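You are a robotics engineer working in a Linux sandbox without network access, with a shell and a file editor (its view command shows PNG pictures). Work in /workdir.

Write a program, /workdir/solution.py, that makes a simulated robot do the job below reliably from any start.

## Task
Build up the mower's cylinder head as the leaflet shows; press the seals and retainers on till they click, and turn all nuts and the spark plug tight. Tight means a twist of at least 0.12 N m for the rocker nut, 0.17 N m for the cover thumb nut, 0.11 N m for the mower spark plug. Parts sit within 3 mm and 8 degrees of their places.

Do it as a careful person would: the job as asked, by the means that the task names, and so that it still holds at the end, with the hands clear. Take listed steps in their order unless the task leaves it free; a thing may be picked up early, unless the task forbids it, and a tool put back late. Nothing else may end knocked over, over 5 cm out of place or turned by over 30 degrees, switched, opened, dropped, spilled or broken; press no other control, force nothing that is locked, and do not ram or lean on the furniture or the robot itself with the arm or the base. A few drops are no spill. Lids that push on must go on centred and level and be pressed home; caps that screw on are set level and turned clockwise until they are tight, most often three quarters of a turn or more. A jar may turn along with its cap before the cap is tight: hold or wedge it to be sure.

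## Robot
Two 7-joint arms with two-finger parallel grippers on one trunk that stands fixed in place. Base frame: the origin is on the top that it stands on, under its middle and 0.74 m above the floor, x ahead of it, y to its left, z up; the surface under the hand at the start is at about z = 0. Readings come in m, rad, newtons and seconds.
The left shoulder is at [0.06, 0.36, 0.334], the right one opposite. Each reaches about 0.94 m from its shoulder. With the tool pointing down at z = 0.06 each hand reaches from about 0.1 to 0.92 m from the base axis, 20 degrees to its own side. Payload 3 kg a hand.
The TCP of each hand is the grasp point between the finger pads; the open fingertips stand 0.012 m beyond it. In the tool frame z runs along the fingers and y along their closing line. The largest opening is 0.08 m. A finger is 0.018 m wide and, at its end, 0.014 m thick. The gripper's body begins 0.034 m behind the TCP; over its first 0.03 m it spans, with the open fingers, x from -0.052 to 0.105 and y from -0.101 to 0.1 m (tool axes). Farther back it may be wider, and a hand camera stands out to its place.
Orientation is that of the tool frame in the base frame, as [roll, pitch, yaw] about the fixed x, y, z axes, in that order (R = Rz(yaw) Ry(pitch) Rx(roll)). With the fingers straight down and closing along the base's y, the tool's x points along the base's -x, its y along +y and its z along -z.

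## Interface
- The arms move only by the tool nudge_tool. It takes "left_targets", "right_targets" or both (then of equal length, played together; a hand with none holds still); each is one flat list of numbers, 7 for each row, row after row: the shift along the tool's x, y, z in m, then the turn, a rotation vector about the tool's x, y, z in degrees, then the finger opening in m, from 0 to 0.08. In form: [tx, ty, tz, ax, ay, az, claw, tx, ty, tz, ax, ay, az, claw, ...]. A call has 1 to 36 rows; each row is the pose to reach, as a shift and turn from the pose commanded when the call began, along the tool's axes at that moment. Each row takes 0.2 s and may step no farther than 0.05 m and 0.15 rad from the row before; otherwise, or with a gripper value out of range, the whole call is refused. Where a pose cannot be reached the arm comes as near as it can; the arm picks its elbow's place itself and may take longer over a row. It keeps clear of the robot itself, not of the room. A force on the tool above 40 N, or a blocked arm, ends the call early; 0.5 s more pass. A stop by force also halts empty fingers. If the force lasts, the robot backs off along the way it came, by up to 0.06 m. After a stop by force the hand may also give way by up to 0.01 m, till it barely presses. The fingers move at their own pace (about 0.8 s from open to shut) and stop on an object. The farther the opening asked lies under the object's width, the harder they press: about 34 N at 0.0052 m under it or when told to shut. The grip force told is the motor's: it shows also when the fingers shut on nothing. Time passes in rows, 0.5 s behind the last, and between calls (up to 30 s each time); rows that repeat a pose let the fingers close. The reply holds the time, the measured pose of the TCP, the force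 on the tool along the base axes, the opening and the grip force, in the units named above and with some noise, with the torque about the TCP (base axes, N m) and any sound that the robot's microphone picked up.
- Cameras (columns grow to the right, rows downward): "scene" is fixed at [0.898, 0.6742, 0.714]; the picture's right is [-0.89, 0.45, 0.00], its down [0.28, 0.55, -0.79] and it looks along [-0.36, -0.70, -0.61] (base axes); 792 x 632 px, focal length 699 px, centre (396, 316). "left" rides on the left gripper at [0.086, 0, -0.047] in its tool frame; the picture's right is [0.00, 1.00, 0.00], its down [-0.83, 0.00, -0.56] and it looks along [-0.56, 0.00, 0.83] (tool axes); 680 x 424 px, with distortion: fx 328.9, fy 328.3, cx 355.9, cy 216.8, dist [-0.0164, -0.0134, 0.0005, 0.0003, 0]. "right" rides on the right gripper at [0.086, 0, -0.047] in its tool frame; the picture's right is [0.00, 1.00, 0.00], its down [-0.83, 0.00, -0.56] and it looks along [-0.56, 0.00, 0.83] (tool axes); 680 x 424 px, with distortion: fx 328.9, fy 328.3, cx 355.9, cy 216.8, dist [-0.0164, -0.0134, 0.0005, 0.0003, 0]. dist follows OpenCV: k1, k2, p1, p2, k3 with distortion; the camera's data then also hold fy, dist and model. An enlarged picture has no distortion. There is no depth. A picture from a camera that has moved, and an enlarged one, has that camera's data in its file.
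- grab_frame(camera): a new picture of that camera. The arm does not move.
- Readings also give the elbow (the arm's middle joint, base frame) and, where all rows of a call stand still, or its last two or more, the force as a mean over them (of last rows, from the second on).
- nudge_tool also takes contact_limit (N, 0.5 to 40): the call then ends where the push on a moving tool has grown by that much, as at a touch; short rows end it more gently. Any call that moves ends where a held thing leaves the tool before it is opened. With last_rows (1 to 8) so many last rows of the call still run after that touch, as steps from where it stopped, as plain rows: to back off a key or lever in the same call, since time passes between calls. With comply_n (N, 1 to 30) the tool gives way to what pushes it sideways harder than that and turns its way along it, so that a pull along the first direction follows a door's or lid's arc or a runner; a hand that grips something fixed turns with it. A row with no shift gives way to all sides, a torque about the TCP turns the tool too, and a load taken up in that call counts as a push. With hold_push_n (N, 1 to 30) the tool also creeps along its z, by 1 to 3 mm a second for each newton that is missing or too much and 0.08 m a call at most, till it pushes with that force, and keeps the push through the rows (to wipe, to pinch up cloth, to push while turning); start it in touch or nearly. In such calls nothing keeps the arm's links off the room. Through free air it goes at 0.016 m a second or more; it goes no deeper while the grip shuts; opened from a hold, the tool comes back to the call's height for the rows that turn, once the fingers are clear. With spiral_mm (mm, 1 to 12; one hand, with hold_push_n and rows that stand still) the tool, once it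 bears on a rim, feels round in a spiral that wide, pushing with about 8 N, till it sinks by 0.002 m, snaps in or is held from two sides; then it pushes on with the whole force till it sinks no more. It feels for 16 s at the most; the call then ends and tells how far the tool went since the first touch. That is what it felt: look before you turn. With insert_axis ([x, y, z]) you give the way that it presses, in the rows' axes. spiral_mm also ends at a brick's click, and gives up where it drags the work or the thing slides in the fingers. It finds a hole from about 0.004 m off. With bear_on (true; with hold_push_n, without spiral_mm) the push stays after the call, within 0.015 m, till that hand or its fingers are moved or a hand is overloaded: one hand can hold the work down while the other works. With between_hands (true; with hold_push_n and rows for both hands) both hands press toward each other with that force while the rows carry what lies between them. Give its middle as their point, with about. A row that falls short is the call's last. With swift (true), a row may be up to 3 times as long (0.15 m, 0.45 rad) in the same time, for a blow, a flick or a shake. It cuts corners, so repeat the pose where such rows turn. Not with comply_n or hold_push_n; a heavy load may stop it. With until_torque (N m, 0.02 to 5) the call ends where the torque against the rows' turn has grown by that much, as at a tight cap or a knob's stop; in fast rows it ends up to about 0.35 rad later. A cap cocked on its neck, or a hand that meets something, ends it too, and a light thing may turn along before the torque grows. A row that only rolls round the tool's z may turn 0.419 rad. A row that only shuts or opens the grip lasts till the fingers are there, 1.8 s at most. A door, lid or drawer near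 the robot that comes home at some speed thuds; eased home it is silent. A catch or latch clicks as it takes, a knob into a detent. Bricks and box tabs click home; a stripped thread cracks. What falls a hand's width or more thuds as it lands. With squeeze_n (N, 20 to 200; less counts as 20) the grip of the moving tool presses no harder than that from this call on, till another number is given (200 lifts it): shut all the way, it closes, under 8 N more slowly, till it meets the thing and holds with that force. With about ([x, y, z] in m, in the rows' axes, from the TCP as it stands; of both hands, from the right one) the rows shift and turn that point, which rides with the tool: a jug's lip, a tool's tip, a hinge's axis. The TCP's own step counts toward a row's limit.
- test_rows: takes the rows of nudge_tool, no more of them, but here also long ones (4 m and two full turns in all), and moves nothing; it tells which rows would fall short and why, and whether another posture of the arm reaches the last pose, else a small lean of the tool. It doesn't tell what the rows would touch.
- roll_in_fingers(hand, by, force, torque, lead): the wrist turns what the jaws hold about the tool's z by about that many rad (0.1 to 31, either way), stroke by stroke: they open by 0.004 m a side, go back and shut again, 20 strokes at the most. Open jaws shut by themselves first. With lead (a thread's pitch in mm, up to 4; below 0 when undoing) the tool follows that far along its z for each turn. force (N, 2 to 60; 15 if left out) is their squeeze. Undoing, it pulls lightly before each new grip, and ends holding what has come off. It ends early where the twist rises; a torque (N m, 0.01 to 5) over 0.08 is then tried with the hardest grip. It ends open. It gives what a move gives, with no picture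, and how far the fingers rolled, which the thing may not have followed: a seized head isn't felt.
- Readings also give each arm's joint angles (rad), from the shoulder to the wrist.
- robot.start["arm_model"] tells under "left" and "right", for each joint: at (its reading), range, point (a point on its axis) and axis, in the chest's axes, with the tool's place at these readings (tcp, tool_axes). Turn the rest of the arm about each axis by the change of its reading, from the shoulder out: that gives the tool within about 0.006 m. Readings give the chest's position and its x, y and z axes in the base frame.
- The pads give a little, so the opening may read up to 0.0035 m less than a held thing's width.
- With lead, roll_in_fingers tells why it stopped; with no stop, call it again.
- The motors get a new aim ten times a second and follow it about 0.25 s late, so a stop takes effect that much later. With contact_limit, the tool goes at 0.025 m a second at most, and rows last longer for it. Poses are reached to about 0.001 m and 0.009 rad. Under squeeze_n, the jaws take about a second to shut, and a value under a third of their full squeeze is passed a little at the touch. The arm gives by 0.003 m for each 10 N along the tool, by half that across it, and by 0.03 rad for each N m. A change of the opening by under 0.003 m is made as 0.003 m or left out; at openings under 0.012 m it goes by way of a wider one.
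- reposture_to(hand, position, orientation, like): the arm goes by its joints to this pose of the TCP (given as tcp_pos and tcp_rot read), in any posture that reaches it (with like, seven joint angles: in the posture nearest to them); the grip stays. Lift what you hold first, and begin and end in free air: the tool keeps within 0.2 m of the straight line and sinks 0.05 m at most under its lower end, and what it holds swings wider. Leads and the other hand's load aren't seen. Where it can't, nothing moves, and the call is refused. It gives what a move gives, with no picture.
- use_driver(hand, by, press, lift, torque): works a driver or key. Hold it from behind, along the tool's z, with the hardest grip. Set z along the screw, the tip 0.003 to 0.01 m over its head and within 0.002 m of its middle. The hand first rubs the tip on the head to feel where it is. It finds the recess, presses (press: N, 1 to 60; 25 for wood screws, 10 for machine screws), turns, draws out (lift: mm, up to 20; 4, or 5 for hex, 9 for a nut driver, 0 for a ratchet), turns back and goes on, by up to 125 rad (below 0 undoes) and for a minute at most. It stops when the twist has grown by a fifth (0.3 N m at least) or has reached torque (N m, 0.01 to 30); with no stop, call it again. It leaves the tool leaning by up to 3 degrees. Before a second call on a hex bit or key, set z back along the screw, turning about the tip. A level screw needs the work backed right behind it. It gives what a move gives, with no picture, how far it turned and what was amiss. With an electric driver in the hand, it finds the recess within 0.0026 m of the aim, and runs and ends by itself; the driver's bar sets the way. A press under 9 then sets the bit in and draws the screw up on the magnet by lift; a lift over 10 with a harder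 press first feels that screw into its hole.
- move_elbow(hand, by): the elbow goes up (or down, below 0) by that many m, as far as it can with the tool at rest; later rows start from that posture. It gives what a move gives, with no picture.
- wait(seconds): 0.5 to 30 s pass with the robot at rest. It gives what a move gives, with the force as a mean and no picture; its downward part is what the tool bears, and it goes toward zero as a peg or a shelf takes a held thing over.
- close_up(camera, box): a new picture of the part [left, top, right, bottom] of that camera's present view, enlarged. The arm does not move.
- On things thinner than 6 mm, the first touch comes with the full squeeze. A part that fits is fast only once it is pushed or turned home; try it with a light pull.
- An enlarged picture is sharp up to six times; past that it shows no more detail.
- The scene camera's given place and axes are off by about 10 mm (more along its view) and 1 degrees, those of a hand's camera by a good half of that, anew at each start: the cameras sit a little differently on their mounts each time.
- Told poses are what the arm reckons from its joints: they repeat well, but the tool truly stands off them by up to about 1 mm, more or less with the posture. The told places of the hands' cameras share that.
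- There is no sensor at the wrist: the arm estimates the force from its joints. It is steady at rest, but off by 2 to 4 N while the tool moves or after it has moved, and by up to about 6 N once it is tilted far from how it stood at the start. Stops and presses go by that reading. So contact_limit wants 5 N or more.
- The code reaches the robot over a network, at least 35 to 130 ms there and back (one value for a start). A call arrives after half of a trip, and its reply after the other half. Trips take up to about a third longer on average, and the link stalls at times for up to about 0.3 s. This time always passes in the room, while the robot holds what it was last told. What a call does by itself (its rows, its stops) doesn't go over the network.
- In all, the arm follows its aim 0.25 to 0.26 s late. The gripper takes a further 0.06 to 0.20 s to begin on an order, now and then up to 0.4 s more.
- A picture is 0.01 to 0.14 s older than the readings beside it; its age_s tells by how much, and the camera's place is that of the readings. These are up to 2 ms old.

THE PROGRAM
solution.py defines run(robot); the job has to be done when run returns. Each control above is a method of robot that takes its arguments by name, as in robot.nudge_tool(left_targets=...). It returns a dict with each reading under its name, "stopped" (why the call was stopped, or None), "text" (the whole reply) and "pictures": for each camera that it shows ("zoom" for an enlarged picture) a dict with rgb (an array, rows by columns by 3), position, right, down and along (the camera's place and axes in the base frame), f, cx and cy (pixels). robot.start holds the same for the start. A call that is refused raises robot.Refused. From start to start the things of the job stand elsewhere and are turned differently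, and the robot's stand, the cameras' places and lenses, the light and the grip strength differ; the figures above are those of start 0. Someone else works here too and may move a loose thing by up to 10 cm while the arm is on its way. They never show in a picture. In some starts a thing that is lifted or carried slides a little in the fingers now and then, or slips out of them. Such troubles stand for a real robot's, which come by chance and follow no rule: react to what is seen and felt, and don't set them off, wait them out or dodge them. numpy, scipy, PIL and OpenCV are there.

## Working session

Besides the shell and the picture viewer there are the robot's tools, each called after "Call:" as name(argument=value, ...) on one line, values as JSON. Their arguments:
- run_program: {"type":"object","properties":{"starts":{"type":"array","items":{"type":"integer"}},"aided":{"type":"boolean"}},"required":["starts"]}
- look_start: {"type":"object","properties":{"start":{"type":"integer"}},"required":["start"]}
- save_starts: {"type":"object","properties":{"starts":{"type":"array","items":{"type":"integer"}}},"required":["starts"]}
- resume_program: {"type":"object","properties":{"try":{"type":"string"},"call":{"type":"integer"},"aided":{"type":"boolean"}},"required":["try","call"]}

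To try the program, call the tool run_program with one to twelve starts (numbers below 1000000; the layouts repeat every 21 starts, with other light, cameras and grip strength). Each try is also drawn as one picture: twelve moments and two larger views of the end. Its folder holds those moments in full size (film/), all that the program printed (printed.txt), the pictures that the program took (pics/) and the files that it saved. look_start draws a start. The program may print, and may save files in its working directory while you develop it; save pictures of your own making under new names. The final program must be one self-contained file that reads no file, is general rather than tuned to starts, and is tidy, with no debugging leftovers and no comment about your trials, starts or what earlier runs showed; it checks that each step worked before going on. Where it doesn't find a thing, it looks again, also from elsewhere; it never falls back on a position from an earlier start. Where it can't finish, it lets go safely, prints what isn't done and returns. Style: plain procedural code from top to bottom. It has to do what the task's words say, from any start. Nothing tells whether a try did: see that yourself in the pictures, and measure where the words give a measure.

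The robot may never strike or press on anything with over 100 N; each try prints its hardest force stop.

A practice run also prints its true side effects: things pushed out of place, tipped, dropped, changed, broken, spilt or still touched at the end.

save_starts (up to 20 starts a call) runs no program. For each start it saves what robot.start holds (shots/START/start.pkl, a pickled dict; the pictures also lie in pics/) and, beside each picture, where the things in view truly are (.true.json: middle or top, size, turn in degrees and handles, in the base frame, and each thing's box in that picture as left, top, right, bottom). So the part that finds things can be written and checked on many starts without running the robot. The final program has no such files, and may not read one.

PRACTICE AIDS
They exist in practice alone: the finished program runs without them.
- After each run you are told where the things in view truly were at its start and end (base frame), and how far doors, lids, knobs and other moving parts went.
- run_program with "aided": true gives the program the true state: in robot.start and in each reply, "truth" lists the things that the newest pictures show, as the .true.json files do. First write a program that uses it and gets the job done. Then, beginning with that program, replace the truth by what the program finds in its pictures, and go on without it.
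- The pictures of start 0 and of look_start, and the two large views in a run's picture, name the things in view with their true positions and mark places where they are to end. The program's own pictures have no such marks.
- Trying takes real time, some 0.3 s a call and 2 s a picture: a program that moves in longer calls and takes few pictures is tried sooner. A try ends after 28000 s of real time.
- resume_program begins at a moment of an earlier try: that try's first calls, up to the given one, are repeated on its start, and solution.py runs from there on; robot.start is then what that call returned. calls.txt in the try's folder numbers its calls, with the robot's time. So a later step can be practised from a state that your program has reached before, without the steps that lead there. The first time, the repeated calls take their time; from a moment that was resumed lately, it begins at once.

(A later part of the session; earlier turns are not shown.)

```bash
cd /workdir; ls; cat build.sh; wc -l src/*; cat src/a_geometry.py src/b_motion.py
```

```text
E27.pkl
F23.pkl
F24.pkl
L34.pkl
R12.pkl
__pycache__
brief.py
build.py
build.sh
cal.pkl
cal0.py
cal1.py
cal2.py
calls.py
chat.py
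crop.py
cstat.py
dev.py
devrun.py
dims.py
e1.py
e2.py
ed.py
exp1.py
exp2.py
exp3.py
exp4.py
exp5.py
exprun.py
final.py
geo.py
harness.py
kin.py
m1.txt
m2.txt
mock.py
mont.py
picm.py
picr.py
pics
pr.sh
prog.py
r1.txt
r2.txt
raw.py
replay.py
runs
shots
showfit.py
showlog.py
slides.py
solution.py
src
src_v1
src_v2
src_v3
src_v4
src_v5
start0
swiv.py
t1.py
t10.py
t11.py
t12.py
t13.py
t14.py
t15.py
t16.py
t17.py
t18.py
t19.py
t2.py
t20.py
t21.py
t21_1.txt
t21_2.txt
t21b.py
t22.py
t22b.py
t23.py
t24.py
t25.py
t26.py
t27.py
t28.py
t29.py
t3.py
t30.py
t31.py
t32.py
t33.py
t34.py
t35.py
t36.py
t37.py
t38.py
t39.py
t4.py
t40.py
t5.py
t6.py
t7.py
t8.py
t9.py
vis.py
yawtrack.py
#!/bin/sh
cd /workdir; python3 build.py; cp devrun.py solution.py; python3 -m pyflakes final.py 2>/dev/null; python3 -c "import prog, final"
  259 src/a_geometry.py
  187 src/b_motion.py
  232 src/c_vision.py
  288 src/d_survey.py
  202 src/e_fallen.py
  456 src/f_fetch.py
  329 src/g_fit.py
 1953 total
"""Builds up the mower's cylinder head as the leaflet shows.

Lengths are in mm and angles in degrees. A pose is a 4 x 4 matrix, in the base frame unless
named otherwise. Each thing is described once, as a stack of convex slabs; that gives its
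outline for the cameras as well as the room that the gripper has to leave it.
"""
from itertools import product

import cv2
import numpy as np
from numpy.linalg import inv, norm
from scipy.spatial.transform import Rotation

HANDS = ('left', 'right')
SIDE = {'left': 1, 'right': -1}
TIP = 12  # the fingertips stand this far beyond the TCP
DECK = 85  # height of the head's deck over the table

# What the program knows. Besides the latest readings of both arms it holds:
#   head, mount    the head's pose and the camera's place on the hand, as measured for each arm
#   things, fixed  what lies loose on the table, and what stays there; each with its kind and pose
#   fitted         the parts that are done
#   sockets, homes the rack's sockets that are filled, and the one that each kind was last taken from
#   load           the part in a hand
#   lost, fallen   a part to look for, and the kinds of which one may have toppled
#   offered        whether the part of this step may be on the head
#   clicked        whether a click was heard in this step
state = {}


class Trouble(Exception):
    """A step did not work."""


class Missing(Trouble):
    """A part is nowhere to be seen."""


SETBACKS = (Trouble, ValueError, LookupError, cv2.error)  # the latter come of pictures that make no sense


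# ---------------------------------------------------------------- poses and shapes

def pose(x=0, y=0, z=0, yaw=0, pitch=0, roll=0):
    frame = np.eye(4)
    frame[:3, :3] = Rotation.from_euler('xyz', [roll, pitch, yaw], degrees=True).as_matrix()
    frame[:3, 3] = x, y, z
    return frame


def tool(x=0, y=0, z=0, yaw=0, tilt=0, lean=0):
    """The tool pointing down. A positive tilt raises its camera, lean tips it along the jaws."""
    return pose(x, y, z, yaw, 180 + tilt, lean)


def small(step):
    """The pose of a shift and a rotation vector."""
    frame = np.eye(4)
    frame[:3, :3] = cv2.Rodrigues(np.radians(step[3:6]))[0]
    frame[:3, 3] = step[:3]
    return frame


def raised(frame, height):
    return pose(z=height) @ frame


def apply(frame, points):
    return np.asarray(points) @ frame[:3, :3].T + frame[:3, 3]


def place_of(frame):
    return frame[:3, 3]


def turn_of(frame):
    return Rotation.from_matrix(frame[:3, :3]).as_rotvec(degrees=True)


def yaw_of(frame):
    return np.degrees(np.arctan2(-frame[0, 1], frame[1, 1]))


def angle_between(one, other):
    """The angle between the z axes of two poses."""
    return np.degrees(np.arccos(np.clip(one[:3, 2] @ other[:3, 2], -1, 1)))


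def alike(one, other, shift, turn):
    return norm(place_of(one) - place_of(other)) < shift and norm(turn_of(inv(one) @ other)) < turn


def wrap(angle):
    return (angle + 180) % 360 - 180


def box(x0, x1, y0, y1):
    return [(x1, y0), (x1, y1), (x0, y1), (x0, y0)]


def contour(corners, radius):
    """Points and normals round the hull of discs at the corners, which run counter-clockwise."""
    corners = np.array(corners, float)
    along = np.roll(corners, -1, 0) - corners
    facing = np.arctan2(-along[:, 0], along[:, 1])
    points, angles = [], []
    for i, corner in enumerate(corners):
        sweep = (facing[i] - facing[i - 1]) % (2 * np.pi) or 2 * np.pi
        count = int(np.ceil(sweep / (0.131 if radius > 2 else 0.8)))
        length = int(np.ceil(norm(along[i]) / (4 if norm(along[i]) > 15 else 2)))
        angles += list(facing[i - 1] + sweep * (np.arange(count) + 0.5) / count)
        angles += [facing[i]] * length
        points += [corner] * count + [corner + along[i] * (k + 0.5) / length for k in range(length)]
    normals = np.stack([np.cos(angles), np.sin(angles)], 1)
    return np.array(points) + radius * normals, normals


def slab(corners, radius, bottom, top, edges='outline', bevel=0.0, flat=False):
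    """An upright convex prism; a flat one has a plain top on which things may come to lie.

    Of its edges the cameras use 'outline', 'top', 'sides', 'none', or 'under': only once it has toppled.
    """
    points, normals = contour(corners, radius)
    straight = (norm(normals - np.roll(normals, 1, 0), axis=1) < 1e-9)
    walls = np.unique(np.vstack([normals[straight], normals[::2]]).round(6), axis=0)
    planes = [(*wall, 0, -(np.array(corners) @ wall).max() - radius) for wall in walls]
    return dict(points=points, normals=normals, bottom=bottom, top=top, edges=edges, bevel=bevel, flat=flat,
                planes=np.array(planes + [(0, 0, 1, -top), (0, 0, -1, bottom)]))


def hole(corners, radius, top, far_radius=None, far_top=None):
    """A hole, which shows its upper rim on the near side and maybe a lower one on the far side."""
    points, normals = contour(corners, radius)
    return dict(points=points, normals=normals, top=top, edges='hole',
                far_points=points + normals * ((far_radius or radius) - radius),
                far_top=top if far_top is None else far_top)


def pit(corners, radius):
    """A hole in the underside."""
    return dict(hole(corners, radius, 0), edges='pit')


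def solids(shape):
    return [piece for piece in shape if 'planes' in piece]


AXIS = [(0, 0)]
HEXAGON = [(48, -46), (48, 46), (0, 80), (-48, 46), (-48, -46), (0, -80)]
ROCKER = [(-36, -3), (-30, -5.2), (0, -10), (25, -7.3), (29, -5.3), (31.3, -2), (31.3, 2), (29, 5.3),
          (25, 7.3), (0, 10), (-30, 5.2), (-36, 3)]
SPANNER_FLATS = [(11.9 * np.cos(angle), 11.9 * np.sin(angle)) for angle in np.radians(range(0, 360, 60))]
BOTH = (1, -1)

SHAPES = {
    'seal': [slab(AXIS, 7.2, 6.9, 12, bevel=0.3), slab(AXIS, 7.5, 0, 6.9, 'sides'), hole(AXIS, 3.2, 12),
             pit(AXIS, 6.2)],
    'spring': [slab(AXIS, 12.2, 2.5, 30, bevel=2.5), hole(AXIS, 9, 28)],
    'retainer': [slab(AXIS, 12.46, 3.8, 10.5, bevel=1), slab(AXIS, 8.4, 0, 3.8, 'under'),
                 hole(AXIS, 4.74, 10.5, 3.22, 9), pit(AXIS, 3.3)],
    'plate': [slab(box(-13.8, 13.8, -29.8, 29.8), 8.1, 0, 2.7),
              slab(box(-14.5, 14.5, -2, 2), 0.8, 2.7, 18.5, 'top')]
    + [hole([(-12, 26 * s)], 6.1, 2.7, far_top=0.5) for s in BOTH]
    + [hole([(12, 26 * s)], 4.55, 2.7, far_top=0.5) for s in BOTH]
    + [pit([(u, 26 * s)], radius) for u, radius in ((-12, 6.1), (12, 4.55)) for s in BOTH],
    'pushrod': [slab(AXIS, 3.08, 0, 94, bevel=1.6)],
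    'rocker': [slab(ROCKER, 1, 5.9, 15.5), slab([(24, 0)], 7.2, 0, 5.9, 'under'), slab([(24, 0)], 4, 15.5, 19, 'none'),
               slab(box(-34.4, -25.6, -5.3, 5.3), 0.1, 0, 5.9, 'under'), hole(AXIS, 3.35, 15.5), pit([(24, 0)], 3.8)],
    'rocker nut': [slab(AXIS, 8.6, 3.5, 15, 'top'), slab(AXIS, 6.8, 0, 3.5, 'under'), hole(AXIS, 3.2, 15),
                   pit(AXIS, 3.2)],
    'gasket': [slab(HEXAGON, 12, 0, 4), hole(box(-47.8, 47.8, -45.8, 45.8), 0.1, 4, far_top=0)]
    + [hole([(0, 80 * s)], 3.65, 4) for s in BOTH],
    'cover': [slab(HEXAGON, 12, 0, 4), slab(box(-36.6, 36.6, -35.1, 35.1), 10.9, 4, 75, 'top', 3.5),
              slab(box(-42, 42, -40, 40), 11, 4, 30, 'none'), slab(AXIS, 11, 75, 91, 'none'),
              slab(AXIS, 12.6, 91, 97, 'top', 0.6)] + [hole([(0, 80 * s)], 3.7, 4) for s in BOTH],
    'thumb nut': [slab(AXIS, 11.3, 21, 32, bevel=1.5), slab(AXIS, 7.95, 0, 21), pit(AXIS, 3.2)],
    'plug': [slab(SPANNER_FLATS, 0.1, 19.9, 30.1, 'top')] + [slab(AXIS, *step) for step in (
        (7, 0, 11.4, 'sides'), (10, 11.4, 19.9), (6.9, 30.8, 38), (5.9, 38, 48, 'sides'), (5.65, 48, 58, 'sides'),
        (4, 58, 61.3, 'top'), (2.95, 61.3, 68.3, 'top'), (2.1, 68.3, 69, 'top'))],
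    'rack': [slab(box(-23, 23, -70, 70), 1, 0, 40, 'top', flat=True)],
    'board': [slab(box(-66, 66, -62, 62), 0.1, 0, 5, 'none', flat=True)]
    + [slab(box(-66, 66, 52.5 * s - 4, 52.5 * s + 4), 0.1, 5, 16, 'none') for s in BOTH],
    'leaflet': [slab(box(-297, 0, -209, 209), 0.1, -130, 0, 'top')],
    'head': [slab(HEXAGON, 12, -10, 0, 'top', flat=True), slab(box(-46, 46, -48, 48), 12, -DECK, -10, 'none'),
             slab([(94, 0), (55, 6), (55, -6)], 17, -DECK, -24.6, 'none'), hole([(94, 0)], 7.7, -24.6),
             slab(box(-57, 106, -92, 92), 8, -DECK, -76, 'none', flat=True)]
    + [slab([(u, 86 * s)], 10, -76, -68, 'none') for u in (-51, 100) for s in BOTH]
    + [piece for s in BOTH for piece in (
        slab([(-30, 26 * s)], 5.4, 3, 12, 'sides'), slab([(-30, 26 * s)], 3, 12, 44, 'sides'),
        slab([(0, 26 * s)], 5, 0, 44, 'sides'), slab([(0, 26 * s)], 3, 44, 61, 'none'),
        slab([(0, 80 * s)], 3, 0, 17, 'none'), hole([(24, 26 * s)], 3.7, 0))],
}


def fingers(opening):
    """Both fingers, in the tool frame."""
    steps = ((9, 15, -6, TIP), (10.5, 21, -20, -6), (10.5, 26, -34, -20))
    return [slab(box(-width, width, *sorted((s * opening / 2, s * (opening / 2 + thick)))), 0.1, z0, z1)
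            for s in BOTH for width, thick, z0, z1 in steps]


def skin(shape, spacing=4):
    """Points all over the walls and the upper faces of a shape's slabs."""
    found = []
    for piece in solids(shape):
        low, high = piece['points'].min(0), piece['points'].max(0)
        grid = np.mgrid[low[0]:high[0]:spacing, low[1]:high[1]:spacing].reshape(2, -1).T
        walls = piece['planes'][:-2]
        found.append(at_height(grid[(grid @ walls[:, :2].T + walls[:, 3]).max(1) < 0], piece['top']))
        count = int(np.ceil((piece['top'] - piece['bottom']) / 8)) + 1
        found += [at_height(piece['points'], z) for z in np.linspace(piece['bottom'], piece['top'], count)]
    return np.vstack(found)


def at_height(points, height):
    return np.column_stack([points, np.broadcast_to(height, len(points))])


PALM = skin([slab(box(-12, 12, -92, 92), 9, -110, -34), slab(box(-52, -20, -21, 21), 0.1, -80, -45),
             slab(box(68, 105, -22, 22), 0.1, -95, -44), slab(AXIS, 52, -210, -110)])
WRIST = skin([slab(AXIS, 52, -55, 135)], 12)  # along the sixth joint's axis
SKINS = {kind: skin(shape, 2 if np.abs(shape[0]['points']).max() < 40 else 4) for kind, shape in SHAPES.items()}


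def hidden(points, eye, shape, frame):
    """Which of the points a shape hides from the eye."""
    back = inv(frame)
    points, eye = apply(back, points), apply(back, eye)
    covered = np.zeros(len(points), bool)
    for piece in solids(shape):
        planes = piece['planes']
        here = points @ planes[:, :3].T + planes[:, 3] + 0.4
        there = planes[:, :3] @ eye + planes[:, 3] + 0.4
        crossing = here / np.where(np.abs(here - there) < 1e-9, 1e-9, here - there)
        enter = np.where(here > 0, np.where(there < here, crossing, 2), 0).max(1)
        leave = np.where((there > 0) & (there > here), crossing, 1).min(1)
        covered |= (enter < leave) & (enter < 1)
    return covered


def clearance(points, things):
    """How far the points stay from the things, with all that lies under an upright one counted in."""
    least = 30.0
    low, high = points.min(0) - 30, points.max(0) + 30
    for thing in things:
        frame = thing['pose']
        for piece in solids(SHAPES[thing['kind']]):
            rims = apply(frame, np.vstack([at_height(piece['points'], piece[z]) for z in ('top', 'bottom')]))
            near, far = rims.min(0), rims.max(0)
            if (far < low).any() or (near > high).any():
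                continue
            close = points[(points < far + least).all(1) & (points[:, :2] > near[:2] - least).all(1)]
            if len(close):
                planes = piece['planes'][:-1] if frame[2, 2] > 0.9 else piece['planes']
                gaps = apply(inv(frame), close) @ planes[:, :3].T + planes[:, 3]
                least = max(0.0, min(least, gaps.max(1).min()))
    return least




# ---------------------------------------------------------------- moving the arms

def act(name, **arguments):
    """Calls the robot and keeps its readings."""
    try:
        reply = getattr(state['robot'], name)(**arguments)
    except state['robot'].Refused as refusal:
        raise Trouble('%s was refused: %s' % (name, refusal))
    state.update({key: value for key, value in reply.items() if key.startswith(HANDS)})
    state['clicked'] |= 'snap' in str(reply.get('heard'))
    if reply.get('heard') or reply.get('stopped') and 'contact_limit' not in arguments: note('  !', name, reply.get('heard'), reply.get('stopped'))  #dev
    return reply


def tcp(hand):
    return pose(*np.multiply(state[hand + '_tcp_pos'], 1000), *np.degrees(state[hand + '_tcp_rot'])[::-1])


def width(hand):
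    return state[hand + '_gripper_width'] * 1000


def shoulder(hand):
    return np.array([60, 360 * SIDE[hand], 334])


def bearing(hand, frame):
    x, y, _ = place_of(frame) - shoulder(hand)
    return np.degrees(np.arctan2(y, x))


def inward(hand, frame):
    """The direction across the tool, in its own axes, in which the arm leaves the wrist."""
    across = apply(inv(frame), shoulder(hand) + [0, 0, 100]) * [1, 1, 0]
    return across / norm(across)


def wrist_roll(hand, frame):
    """About how far the last joint stands from the middle of its range."""
    x, y, _ = inward(hand, frame)
    return wrap(np.degrees(np.arctan2(y, x)) + 45 * SIDE[hand])


def sixth_joint(hand, frame):
    return apply(frame, 88 * inward(hand, frame) - [0, 0, 210])


def wrist_points(hand, frame):
    """The bulge at the forearm's end. With a tilted tool it may hang lower, as the elbow happens to lie."""
    x, y, _ = inward(hand, frame)
    points = apply(frame @ pose(88 * x, 88 * y, -210, np.degrees(np.arctan2(y, x)), 0, -90), WRIST)
    return points - [0, 0, min(15, angle_between(frame, tool()) / 2)]


def stretch(hand, frame):
    """How far the arm has to reach from its shoulder."""
    return norm(sixth_joint(hand, frame) - shoulder(hand))


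def reachable(hand, frame):
    """Whether the wrist's range, the arm's length and the fold of its elbow allow a pose."""
    outward = (sixth_joint(hand, frame) - shoulder(hand))[:2]
    return (abs(wrist_roll(hand, frame)) < 140 and outward @ frame[:2, 2] < 0.7 * norm(outward)
            and stretch(hand, frame) < 697 and norm(outward) > 220)


def play_rows(hand, rows, **options):
    """Runs rows of shift, turn and opening, as nudge_tool takes them but in mm."""
    state['opening'][hand] = rows[-1][6]
    scaled = np.array(rows, float) * [0.001, 0.001, 0.001, 1, 1, 1, 0.001]
    return act('nudge_tool', **{hand + '_targets': scaled.ravel().tolist()}, **options)


def play(hand, poses, openings=None, **options):
    """Runs one row for each pose."""
    back = inv(tcp(hand))
    openings = np.broadcast_to(state['opening'][hand] if openings is None else openings, len(poses))
    return play_rows(hand, [[*place_of(back @ goal), *turn_of(back @ goal), opening]
                            for goal, opening in zip(poses, openings)], **options)


def jaws(hand, opening):
    return play_rows(hand, [[0, 0, 0, 0, 0, 0, opening]])


def line(hand, start, goal, step=45):
    """Poses from start to goal, turning about the vertical the way round that the wrist allows."""
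    spin = wrist_roll(hand, goal) - wrist_roll(hand, start) + wrap(bearing(hand, goal) - bearing(hand, start))
    spin += wrap(yaw_of(goal) - yaw_of(start) - spin)
    rest = turn_of(inv(pose(yaw=spin) @ start) @ goal)
    shift = place_of(goal) - place_of(start)
    count = int(max(1, np.ceil(norm(shift) / step), np.ceil((abs(spin) + norm(rest)) / 8)))
    poses = []
    for share in np.arange(1, count + 1) / count:
        poses.append(pose(yaw=spin * share) @ start @ small([0, 0, 0, *(rest * share)]))
        poses[-1][:3, 3] = place_of(start) + shift * share
    return poses


def follow(hand, poses, openings=None, **options):
    """Goes through any number of poses. Tells why it was stopped on the way, if it was."""
    openings = np.broadcast_to(state['opening'][hand] if openings is None else openings, len(poses))
    while poses:
        back = inv(tcp(hand))
        count = next((i for i, p in enumerate(poses) if i == 36 or i and norm(turn_of(back @ p)) > 165), len(poses))
        stopped = play(hand, poses[:count], openings[:count], **options)['stopped']
        if stopped:
            return stopped
        poses, openings = poses[count:], openings[count:]
    return None


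def move(hand, goal, step=45, **options):
    return follow(hand, line(hand, tcp(hand), goal, step), **options)


def feel(hand, goal, limit=6):
    """Moves slowly to a pose. Tells whether something was met on the way."""
    return move(hand, goal, max(5, norm(place_of(goal) - place_of(tcp(hand))) / 34), contact_limit=limit)


def settle(hand, goal, tolerance=0.7):
    for _ in range(2):
        if not alike(tcp(hand), goal, tolerance, 0.5):
            follow(hand, line(hand, tcp(hand), goal) + [goal])


def travel(hand, goal, opening=None, height=230):
    """Goes up, across in front of the leaflet and down to a pose. The jaws move once they are up."""
    start = tcp(hand)
    way = [raised(start, max(0, height - start[2, 3])), raised(goal, max(0, height - goal[2, 3]))]
    if norm(place_of(goal)[:2] - place_of(start)[:2]) > 100 and min(way[0][2, 3], way[1][2, 3]) < 320:
        way[1:1] = [pose(x=410 - end[0, 3]) @ end for end in way if end[0, 3] < 400]
    legs = [line(hand, begin, end) if not np.allclose(begin, end) else []
            for begin, end in zip([start] + way, way + [goal])]
    poses = sum(legs, []) + [goal]
    before = state['opening'][hand]
    openings = [before if opening is None or index < len(legs[0]) else opening for index in range(len(poses))]
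    stopped = follow(hand, poses, openings)
    if stopped:
        raise Trouble(stopped.split(';')[0])
    if not alike(tcp(hand), goal, 6, 4):
        raise Trouble('the %s arm did not get to its place' % hand)


def raise_elbow(hand):
    """Brings the elbow back up if it has swung out to the side."""
    side = np.cross(sixth_joint(hand, tcp(hand)) - shoulder(hand), [0, 0, 1])
    if abs((np.multiply(state[hand + '_elbow'], 1000) - shoulder(hand)) @ side) > 70 * norm(side):
        before = state[hand + '_elbow']  #dev
        act('move_elbow', hand=hand, by=0.2)
        note('elbow', before, state[hand + '_elbow'])  #dev


def wound_up(hand):
    """Whether the shoulder has turned nearly as far as it goes."""
    return abs(state[hand + '_joint angles'][0]) > 2.4


def park(hand):
    """Takes a hand up and out to its own side."""
    rest = tool(450, 430 * SIDE[hand], 340)
    if alike(tcp(hand), rest, 20, 10):
        return
    try:
        travel(hand, rest, height=260)
    except Trouble:
        if tcp(hand)[2, 3] < 250:
            raise
        act('reposture_to', hand=hand, position=(place_of(rest) / 1000).tolist(), orientation=[np.pi, 0, np.pi],
            like=state['robot'].start[hand + '_joint angles'])
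    raise_elbow(hand)


def other_hand(hand):
    return 'right' if hand == 'left' else 'left'


def hand_at(spot):
    return 'left' if spot[1] > -50 else 'right'


def use(hand):
    """Gives one hand the room by parking the other."""
    park(other_hand(hand))
```

```bash
cd /workdir; cat src/c_vision.py
```

```text
# ---------------------------------------------------------------- pictures and outlines

def camera_pose(shot):
    frame = np.eye(4)
    frame[:3, :3] = Rotation.from_matrix(np.array([shot['right'], shot['down'], shot['along']]).T).as_matrix()
    frame[:3, 3] = np.multiply(shot['position'], 1000)
    return frame


def eye_of(shot):
    return shot['tool'] @ state['mount'][shot['hand']]


def project(shot, points, eye=None):
    """The pixels at which a picture shows points."""
    seen = apply(inv(eye_of(shot) if eye is None else eye), points)
    x, y = seen[..., 0] / np.maximum(seen[..., 2], 1), seen[..., 1] / np.maximum(seen[..., 2], 1)
    k1, k2, p1, p2, k3 = shot.get('dist', np.zeros(5))
    r = np.minimum(x * x + y * y, 2)
    gain = 1 + r * (k1 + r * (k2 + r * k3))
    x, y = x * gain + 2 * p1 * x * y + p2 * (r + 2 * x * x), y * gain + p1 * (r + 2 * y * y) + 2 * p2 * x * y
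    return np.stack([shot['f'] * x + shot['cx'], shot.get('fy', shot['f']) * y + shot['cy']], -1) - 0.5


def picture(hand, points=None):
    """A picture from a hand's camera, enlarged so that the points fill it if there are any."""
    if points is None:
        shot = act('grab_frame', camera=hand)['pictures'][hand]
    else:
        lens = dict(state['lens'][hand], hand=hand, tool=tcp(hand))
        size = np.array(lens['rgb'].shape[1::-1], float)
        seen = np.clip(project(lens, points), 0, size)
        half = size / 2 * np.clip(((seen.max(0) - seen.min(0)) / size).max(), 1 / 6, 1)
        middle = np.clip((seen.max(0) + seen.min(0)) / 2, half, size - half)
        corners = np.clip([middle - half, middle + half], 0, size)
        shot = act('close_up', camera=hand, box=corners.ravel().tolist())['pictures']['zoom']
    shot = dict(shot, hand=hand, wide=points is None, opening=width(hand),
                tool=camera_pose(shot) @ inv(state['told mount'][hand]))
    shot['call'] = state['robot'].n  #dev
    shot['smooth'] = cv2.GaussianBlur(shot['rgb'].astype(np.float32), (0, 0), 1.0)
    return shot


def around(kind, frame, margin):
    """The corners of a box round a thing."""
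    pieces = solids(SHAPES[kind])
    points = np.vstack([piece['points'] for piece in pieces])
    low = [*points.min(0), min(piece['bottom'] for piece in pieces)]
    high = [*points.max(0), max(piece['top'] for piece in pieces)]
    ends = zip(np.subtract(low, margin), np.add(high, margin))
    return apply(frame, np.stack(np.meshgrid(*ends), -1).reshape(-1, 3))


def outline(shot, kind, frame, others=()):
    """The edges of a thing that a picture should show: points, directions and weights in its frame."""
    eye = place_of(eye_of(shot))
    local = apply(inv(frame), eye)
    found = []
    for piece in SHAPES[kind]:
        points, normals, edges = piece['points'], piece['normals'], piece['edges']
        facing = ((local[:2] - points) * normals).sum(1)
        near = facing > 0
        along = at_height(normals[:, ::-1] * [-1, 1], 0)
        length = norm(np.roll(points, 1, 0) - np.roll(points, -1, 0), axis=1) / 2
        above = local[2] > piece['top']
        if edges in ('hole', 'pit'):
            rim = np.where(near[:, None], at_height(points, piece['top']),
                           at_height(piece['far_points'], piece['far_top']))
            face_on = (local[2] - piece['top']) / norm(local) * (1 if edges == 'hole' else -1)
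            found.append((rim, along, 2 * length * (face_on > 0.15), at_height(points, piece['top'])))
            continue
        if frame[2, 2] < 0.3 and edges != 'none' and kind not in ('plate', 'plug'):
            edges = 'outline'
        top, bottom = piece['top'] - piece['bevel'], piece['bottom']
        if edges in ('outline', 'top'):
            shown = (near != above) | (above and edges == 'top' and not piece['bevel'])
            found.append((at_height(points, top), along, length * shown, at_height(points, piece['top'])))
        if edges == 'outline':
            rim = at_height(points, bottom)
            found.append((rim, along, length * (near != (local[2] < bottom)), rim))
        if edges in ('outline', 'sides') and top - bottom > 4:
            count = int((top - bottom) // 2)
            for i in np.flatnonzero(near != np.roll(near, 1)):
                graze = points[i if abs(facing[i]) < abs(facing[i - 1]) else i - 1]
                wall = at_height(np.tile(graze, (count, 1)), np.linspace(bottom + 1, top - 1, count))
                slant = norm(local[:2] - graze) / norm(local - wall[0])
                found.append((wall, np.tile([0, 0, 1], (count, 1)), np.full(count, 2 * slant), wall))
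    points, along, weights, tests = (np.concatenate(column) for column in zip(*found))
    keep = weights > 0
    points, along, weights, tests = points[keep], along[keep], weights[keep], apply(frame, tests[keep])
    pixels = project(shot, apply(frame, points))
    keep = (pixels > 4).all(1) & (pixels < np.array(shot['rgb'].shape[1::-1]) - 5).all(1)
    blockers = [(SHAPES[kind], frame), (fingers(shot['opening']), shot['tool'])]
    for shape, where in blockers + [(SHAPES[thing['kind']], thing['pose']) for thing in others]:
        keep[keep] = ~hidden(tests[keep], eye, shape, where)
    return points[keep], along[keep], weights[keep]


def drawn(shot, frame, points, along):
    """Where outline points lie in a picture, and the normals of the outline there."""
    pixels = project(shot, apply(frame, points))
    tangent = project(shot, apply(frame, points + 0.1 * along)) - pixels
    return pixels, tangent[:, ::-1] * [1, -1] / (norm(tangent, axis=1, keepdims=True) + 1e-9)


def edge_field(shot):
    """For each pixel the doubled direction of its edge, as a complex number no longer than one."""
    if 'field' not in shot:
        across, down = (cv2.Sobel(shot['smooth'], cv2.CV_32F, *axis) / 8 for axis in ((1, 0), (0, 1)))
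        slope = across + 1j * down
        power = (np.abs(slope) ** 2).sum(2)
        shot['grain'] = float(np.sqrt(np.median(power)))
        damping = np.sqrt(power) * 5 + (2 * shot['grain'] + 0.7) ** 2
        shot['field'] = ((slope ** 2).sum(2) / (power + damping)).astype(np.complex64)
    return shot['field']


def edge_scores(shot, pixels, normals, weights, span):
    """How well an outline lies on edges, for each shift in the picture up to span."""
    span = int(span)
    field = np.pad(edge_field(shot), span)
    score = np.zeros((2 * span + 1,) * 2, np.float32)
    wanted = (normals[:, 0] - 1j * normals[:, 1]) ** 2 * weights / (weights.sum() + 1e-9)
    for (u, v), direction in zip(pixels.round().astype(int), wanted.astype(np.complex64)):
        score += (field[v:v + 2 * span + 1, u:u + 2 * span + 1] * direction).real
    return cv2.GaussianBlur(score, (0, 0), 0.8)


def peak(scores):
    """The best shift in a table of scores, and its score."""
    v, u = np.unravel_index(scores.argmax(), scores.shape)
    return np.array([u, v]) - len(scores) // 2, scores[v, u]


def nearest_edges(shot, pixels, normals, reach):
    """The distance along each normal to the edge that suits best, and how far that can be trusted."""
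    edge_field(shot)
    steps = np.arange(-reach - 2, reach + 2.01, 0.5)
    profile = 0
    for aside in (-1.5, 0, 1.5):
        spots = ((pixels + aside * normals[:, ::-1] * [-1, 1])[:, None] + steps[:, None] * normals[:, None])
        profile = profile + cv2.remap(shot['smooth'], spots.astype(np.float32), None, cv2.INTER_LINEAR,
                                      borderMode=cv2.BORDER_REPLICATE) / 3
    slope, steps = norm(profile[:, 4:] - profile[:, :-4], axis=2) / 2, steps[2:-2]
    crest = np.pad((slope[:, 1:-1] >= slope[:, :-2]) & (slope[:, 1:-1] > slope[:, 2:]), ((0, 0), (1, 1)))
    best = np.clip((slope * crest * np.exp(-0.5 * (steps / reach) ** 2)).argmax(1), 1, len(steps) - 2)
    rows = np.arange(len(best))
    before, top, after = (slope[rows, best + k] for k in (-1, 0, 1))
    offsets = steps[best] + 0.25 * np.clip((before - after) / np.minimum(before - 2 * top + after, -1e-6), -1, 1)
    return offsets, np.clip(top / (shot['grain'] + 0.5) - 1, 0, 1) * crest[rows, best]


def pixel_scale(shot, frame):
    """Pixels for each mm at a pose."""
    return shot['f'] / max(apply(inv(eye_of(shot)), place_of(frame))[2], 30)


def shifted(shot, frame, shift):
    """A pose moved on the level by as much as a shift in a picture."""
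    pixels = project(shot, place_of(frame) + np.eye(3) * [1, 1, 0])
    return pose(*np.linalg.solve((pixels[:2] - pixels[2]).T, shift)) @ frame


def middle_of(kind, frame):
    """Level axes through the middle of a thing, with x along its own."""
    return pose(*around(kind, frame, 0).mean(0), np.degrees(np.arctan2(frame[1, 0], frame[0, 0])))


def fit(shots, kind, guess, spread, search=0, pivot=None, others=(), mount_spread=(0,) * 6):
    """Lays a thing's outline on the edges in the pictures. Gives its pose and the share that is matched.

    spread is the doubt about the guess along and about the axes of pivot, search the distance
    within which the outline is first looked for. With mount_spread the camera is fitted as well.
    """
    hand = shots[0]['hand']
    pivot = guess if pivot is None else pivot
    body, mount = inv(pivot) @ guess, state['mount'][hand]
    spread = np.array([*spread, *mount_spread], float)
    free = np.flatnonzero(spread)
    change = np.zeros(12)
    frame, match = guess, 0.0
    for round_number, reach in enumerate((8, 6, 4, 3, 2.5, 2.5)):
        slopes, misses, trusts, matched, total = [], [], [], 0, 0
        for shot in shots:
            points, along, weights = outline(shot, kind, frame, others)
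            if len(points) < 6:
                continue
            pixels, normals = drawn(shot, frame, points, along)
            shift = np.zeros(2)
            if search and round_number == 0:
                span = min(search * pixel_scale(shot, frame), 110) + 2
                shift = peak(edge_scores(shot, pixels, normals, weights, span))[0]
            offsets, trust = nearest_edges(shot, pixels + shift, normals, reach)
            columns = []
            for index in free:
                probe = change + 0.01 * (np.arange(12) == index)
                eye = shot['tool'] @ mount @ small(probe[6:])
                moved = project(shot, apply(pivot @ small(probe) @ body, points), eye)
                columns.append(((moved - pixels) * normals).sum(1) / 0.01 * spread[index])
            slopes.append(np.stack(columns, 1))
            misses.append(offsets + normals @ shift)
            trusts.append(trust * weights * 30 / weights.sum())
            aligned = (edge_field(shot)[tuple(pixels.round().astype(int)[:, ::-1].T)]
                       * (normals[:, 0] - 1j * normals[:, 1]) ** 2).real > 0.08
            matched += (weights * aligned * (trust > 0) * (np.abs(offsets) < 2)).sum()
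            total += weights.sum()
        if not slopes:
            return guess, 0.0
        slopes, misses, trusts = np.vstack(slopes), np.concatenate(misses), np.concatenate(trusts)
        step = np.zeros(len(free))
        widest = max(reach / 2, np.abs(misses).mean())
        for softness in np.geomspace(widest, max(0.7, reach / 6), 8):
            weighted = slopes.T * trusts / (1 + ((misses - slopes @ step) / softness) ** 2)
            pull = weighted @ misses - change[free] / spread[free]
            step = np.linalg.solve(weighted @ slopes + np.eye(len(free)), pull)
        change[free] += step * spread[free]
        frame, match = pivot @ small(change) @ body, matched / total
        state['mount'][hand] = mount @ small(change[6:])
    return frame, match


def best_yaw(shot, kind, frame, turns, search):
    """The pose among some turns about the vertical whose outline lies best on edges."""
    scores = []
    for turn in turns:
        turned = pose(*place_of(frame), turn) @ pose(*-place_of(frame)) @ frame
        points, along, weights = outline(shot, kind, turned)
        score = edge_scores(shot, *drawn(shot, turned, points, along), weights, search * pixel_scale(shot, frame)).max()
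        scores.append((score, turn, turned))
    return max(scores, key=lambda entry: entry[:2])[2]
```

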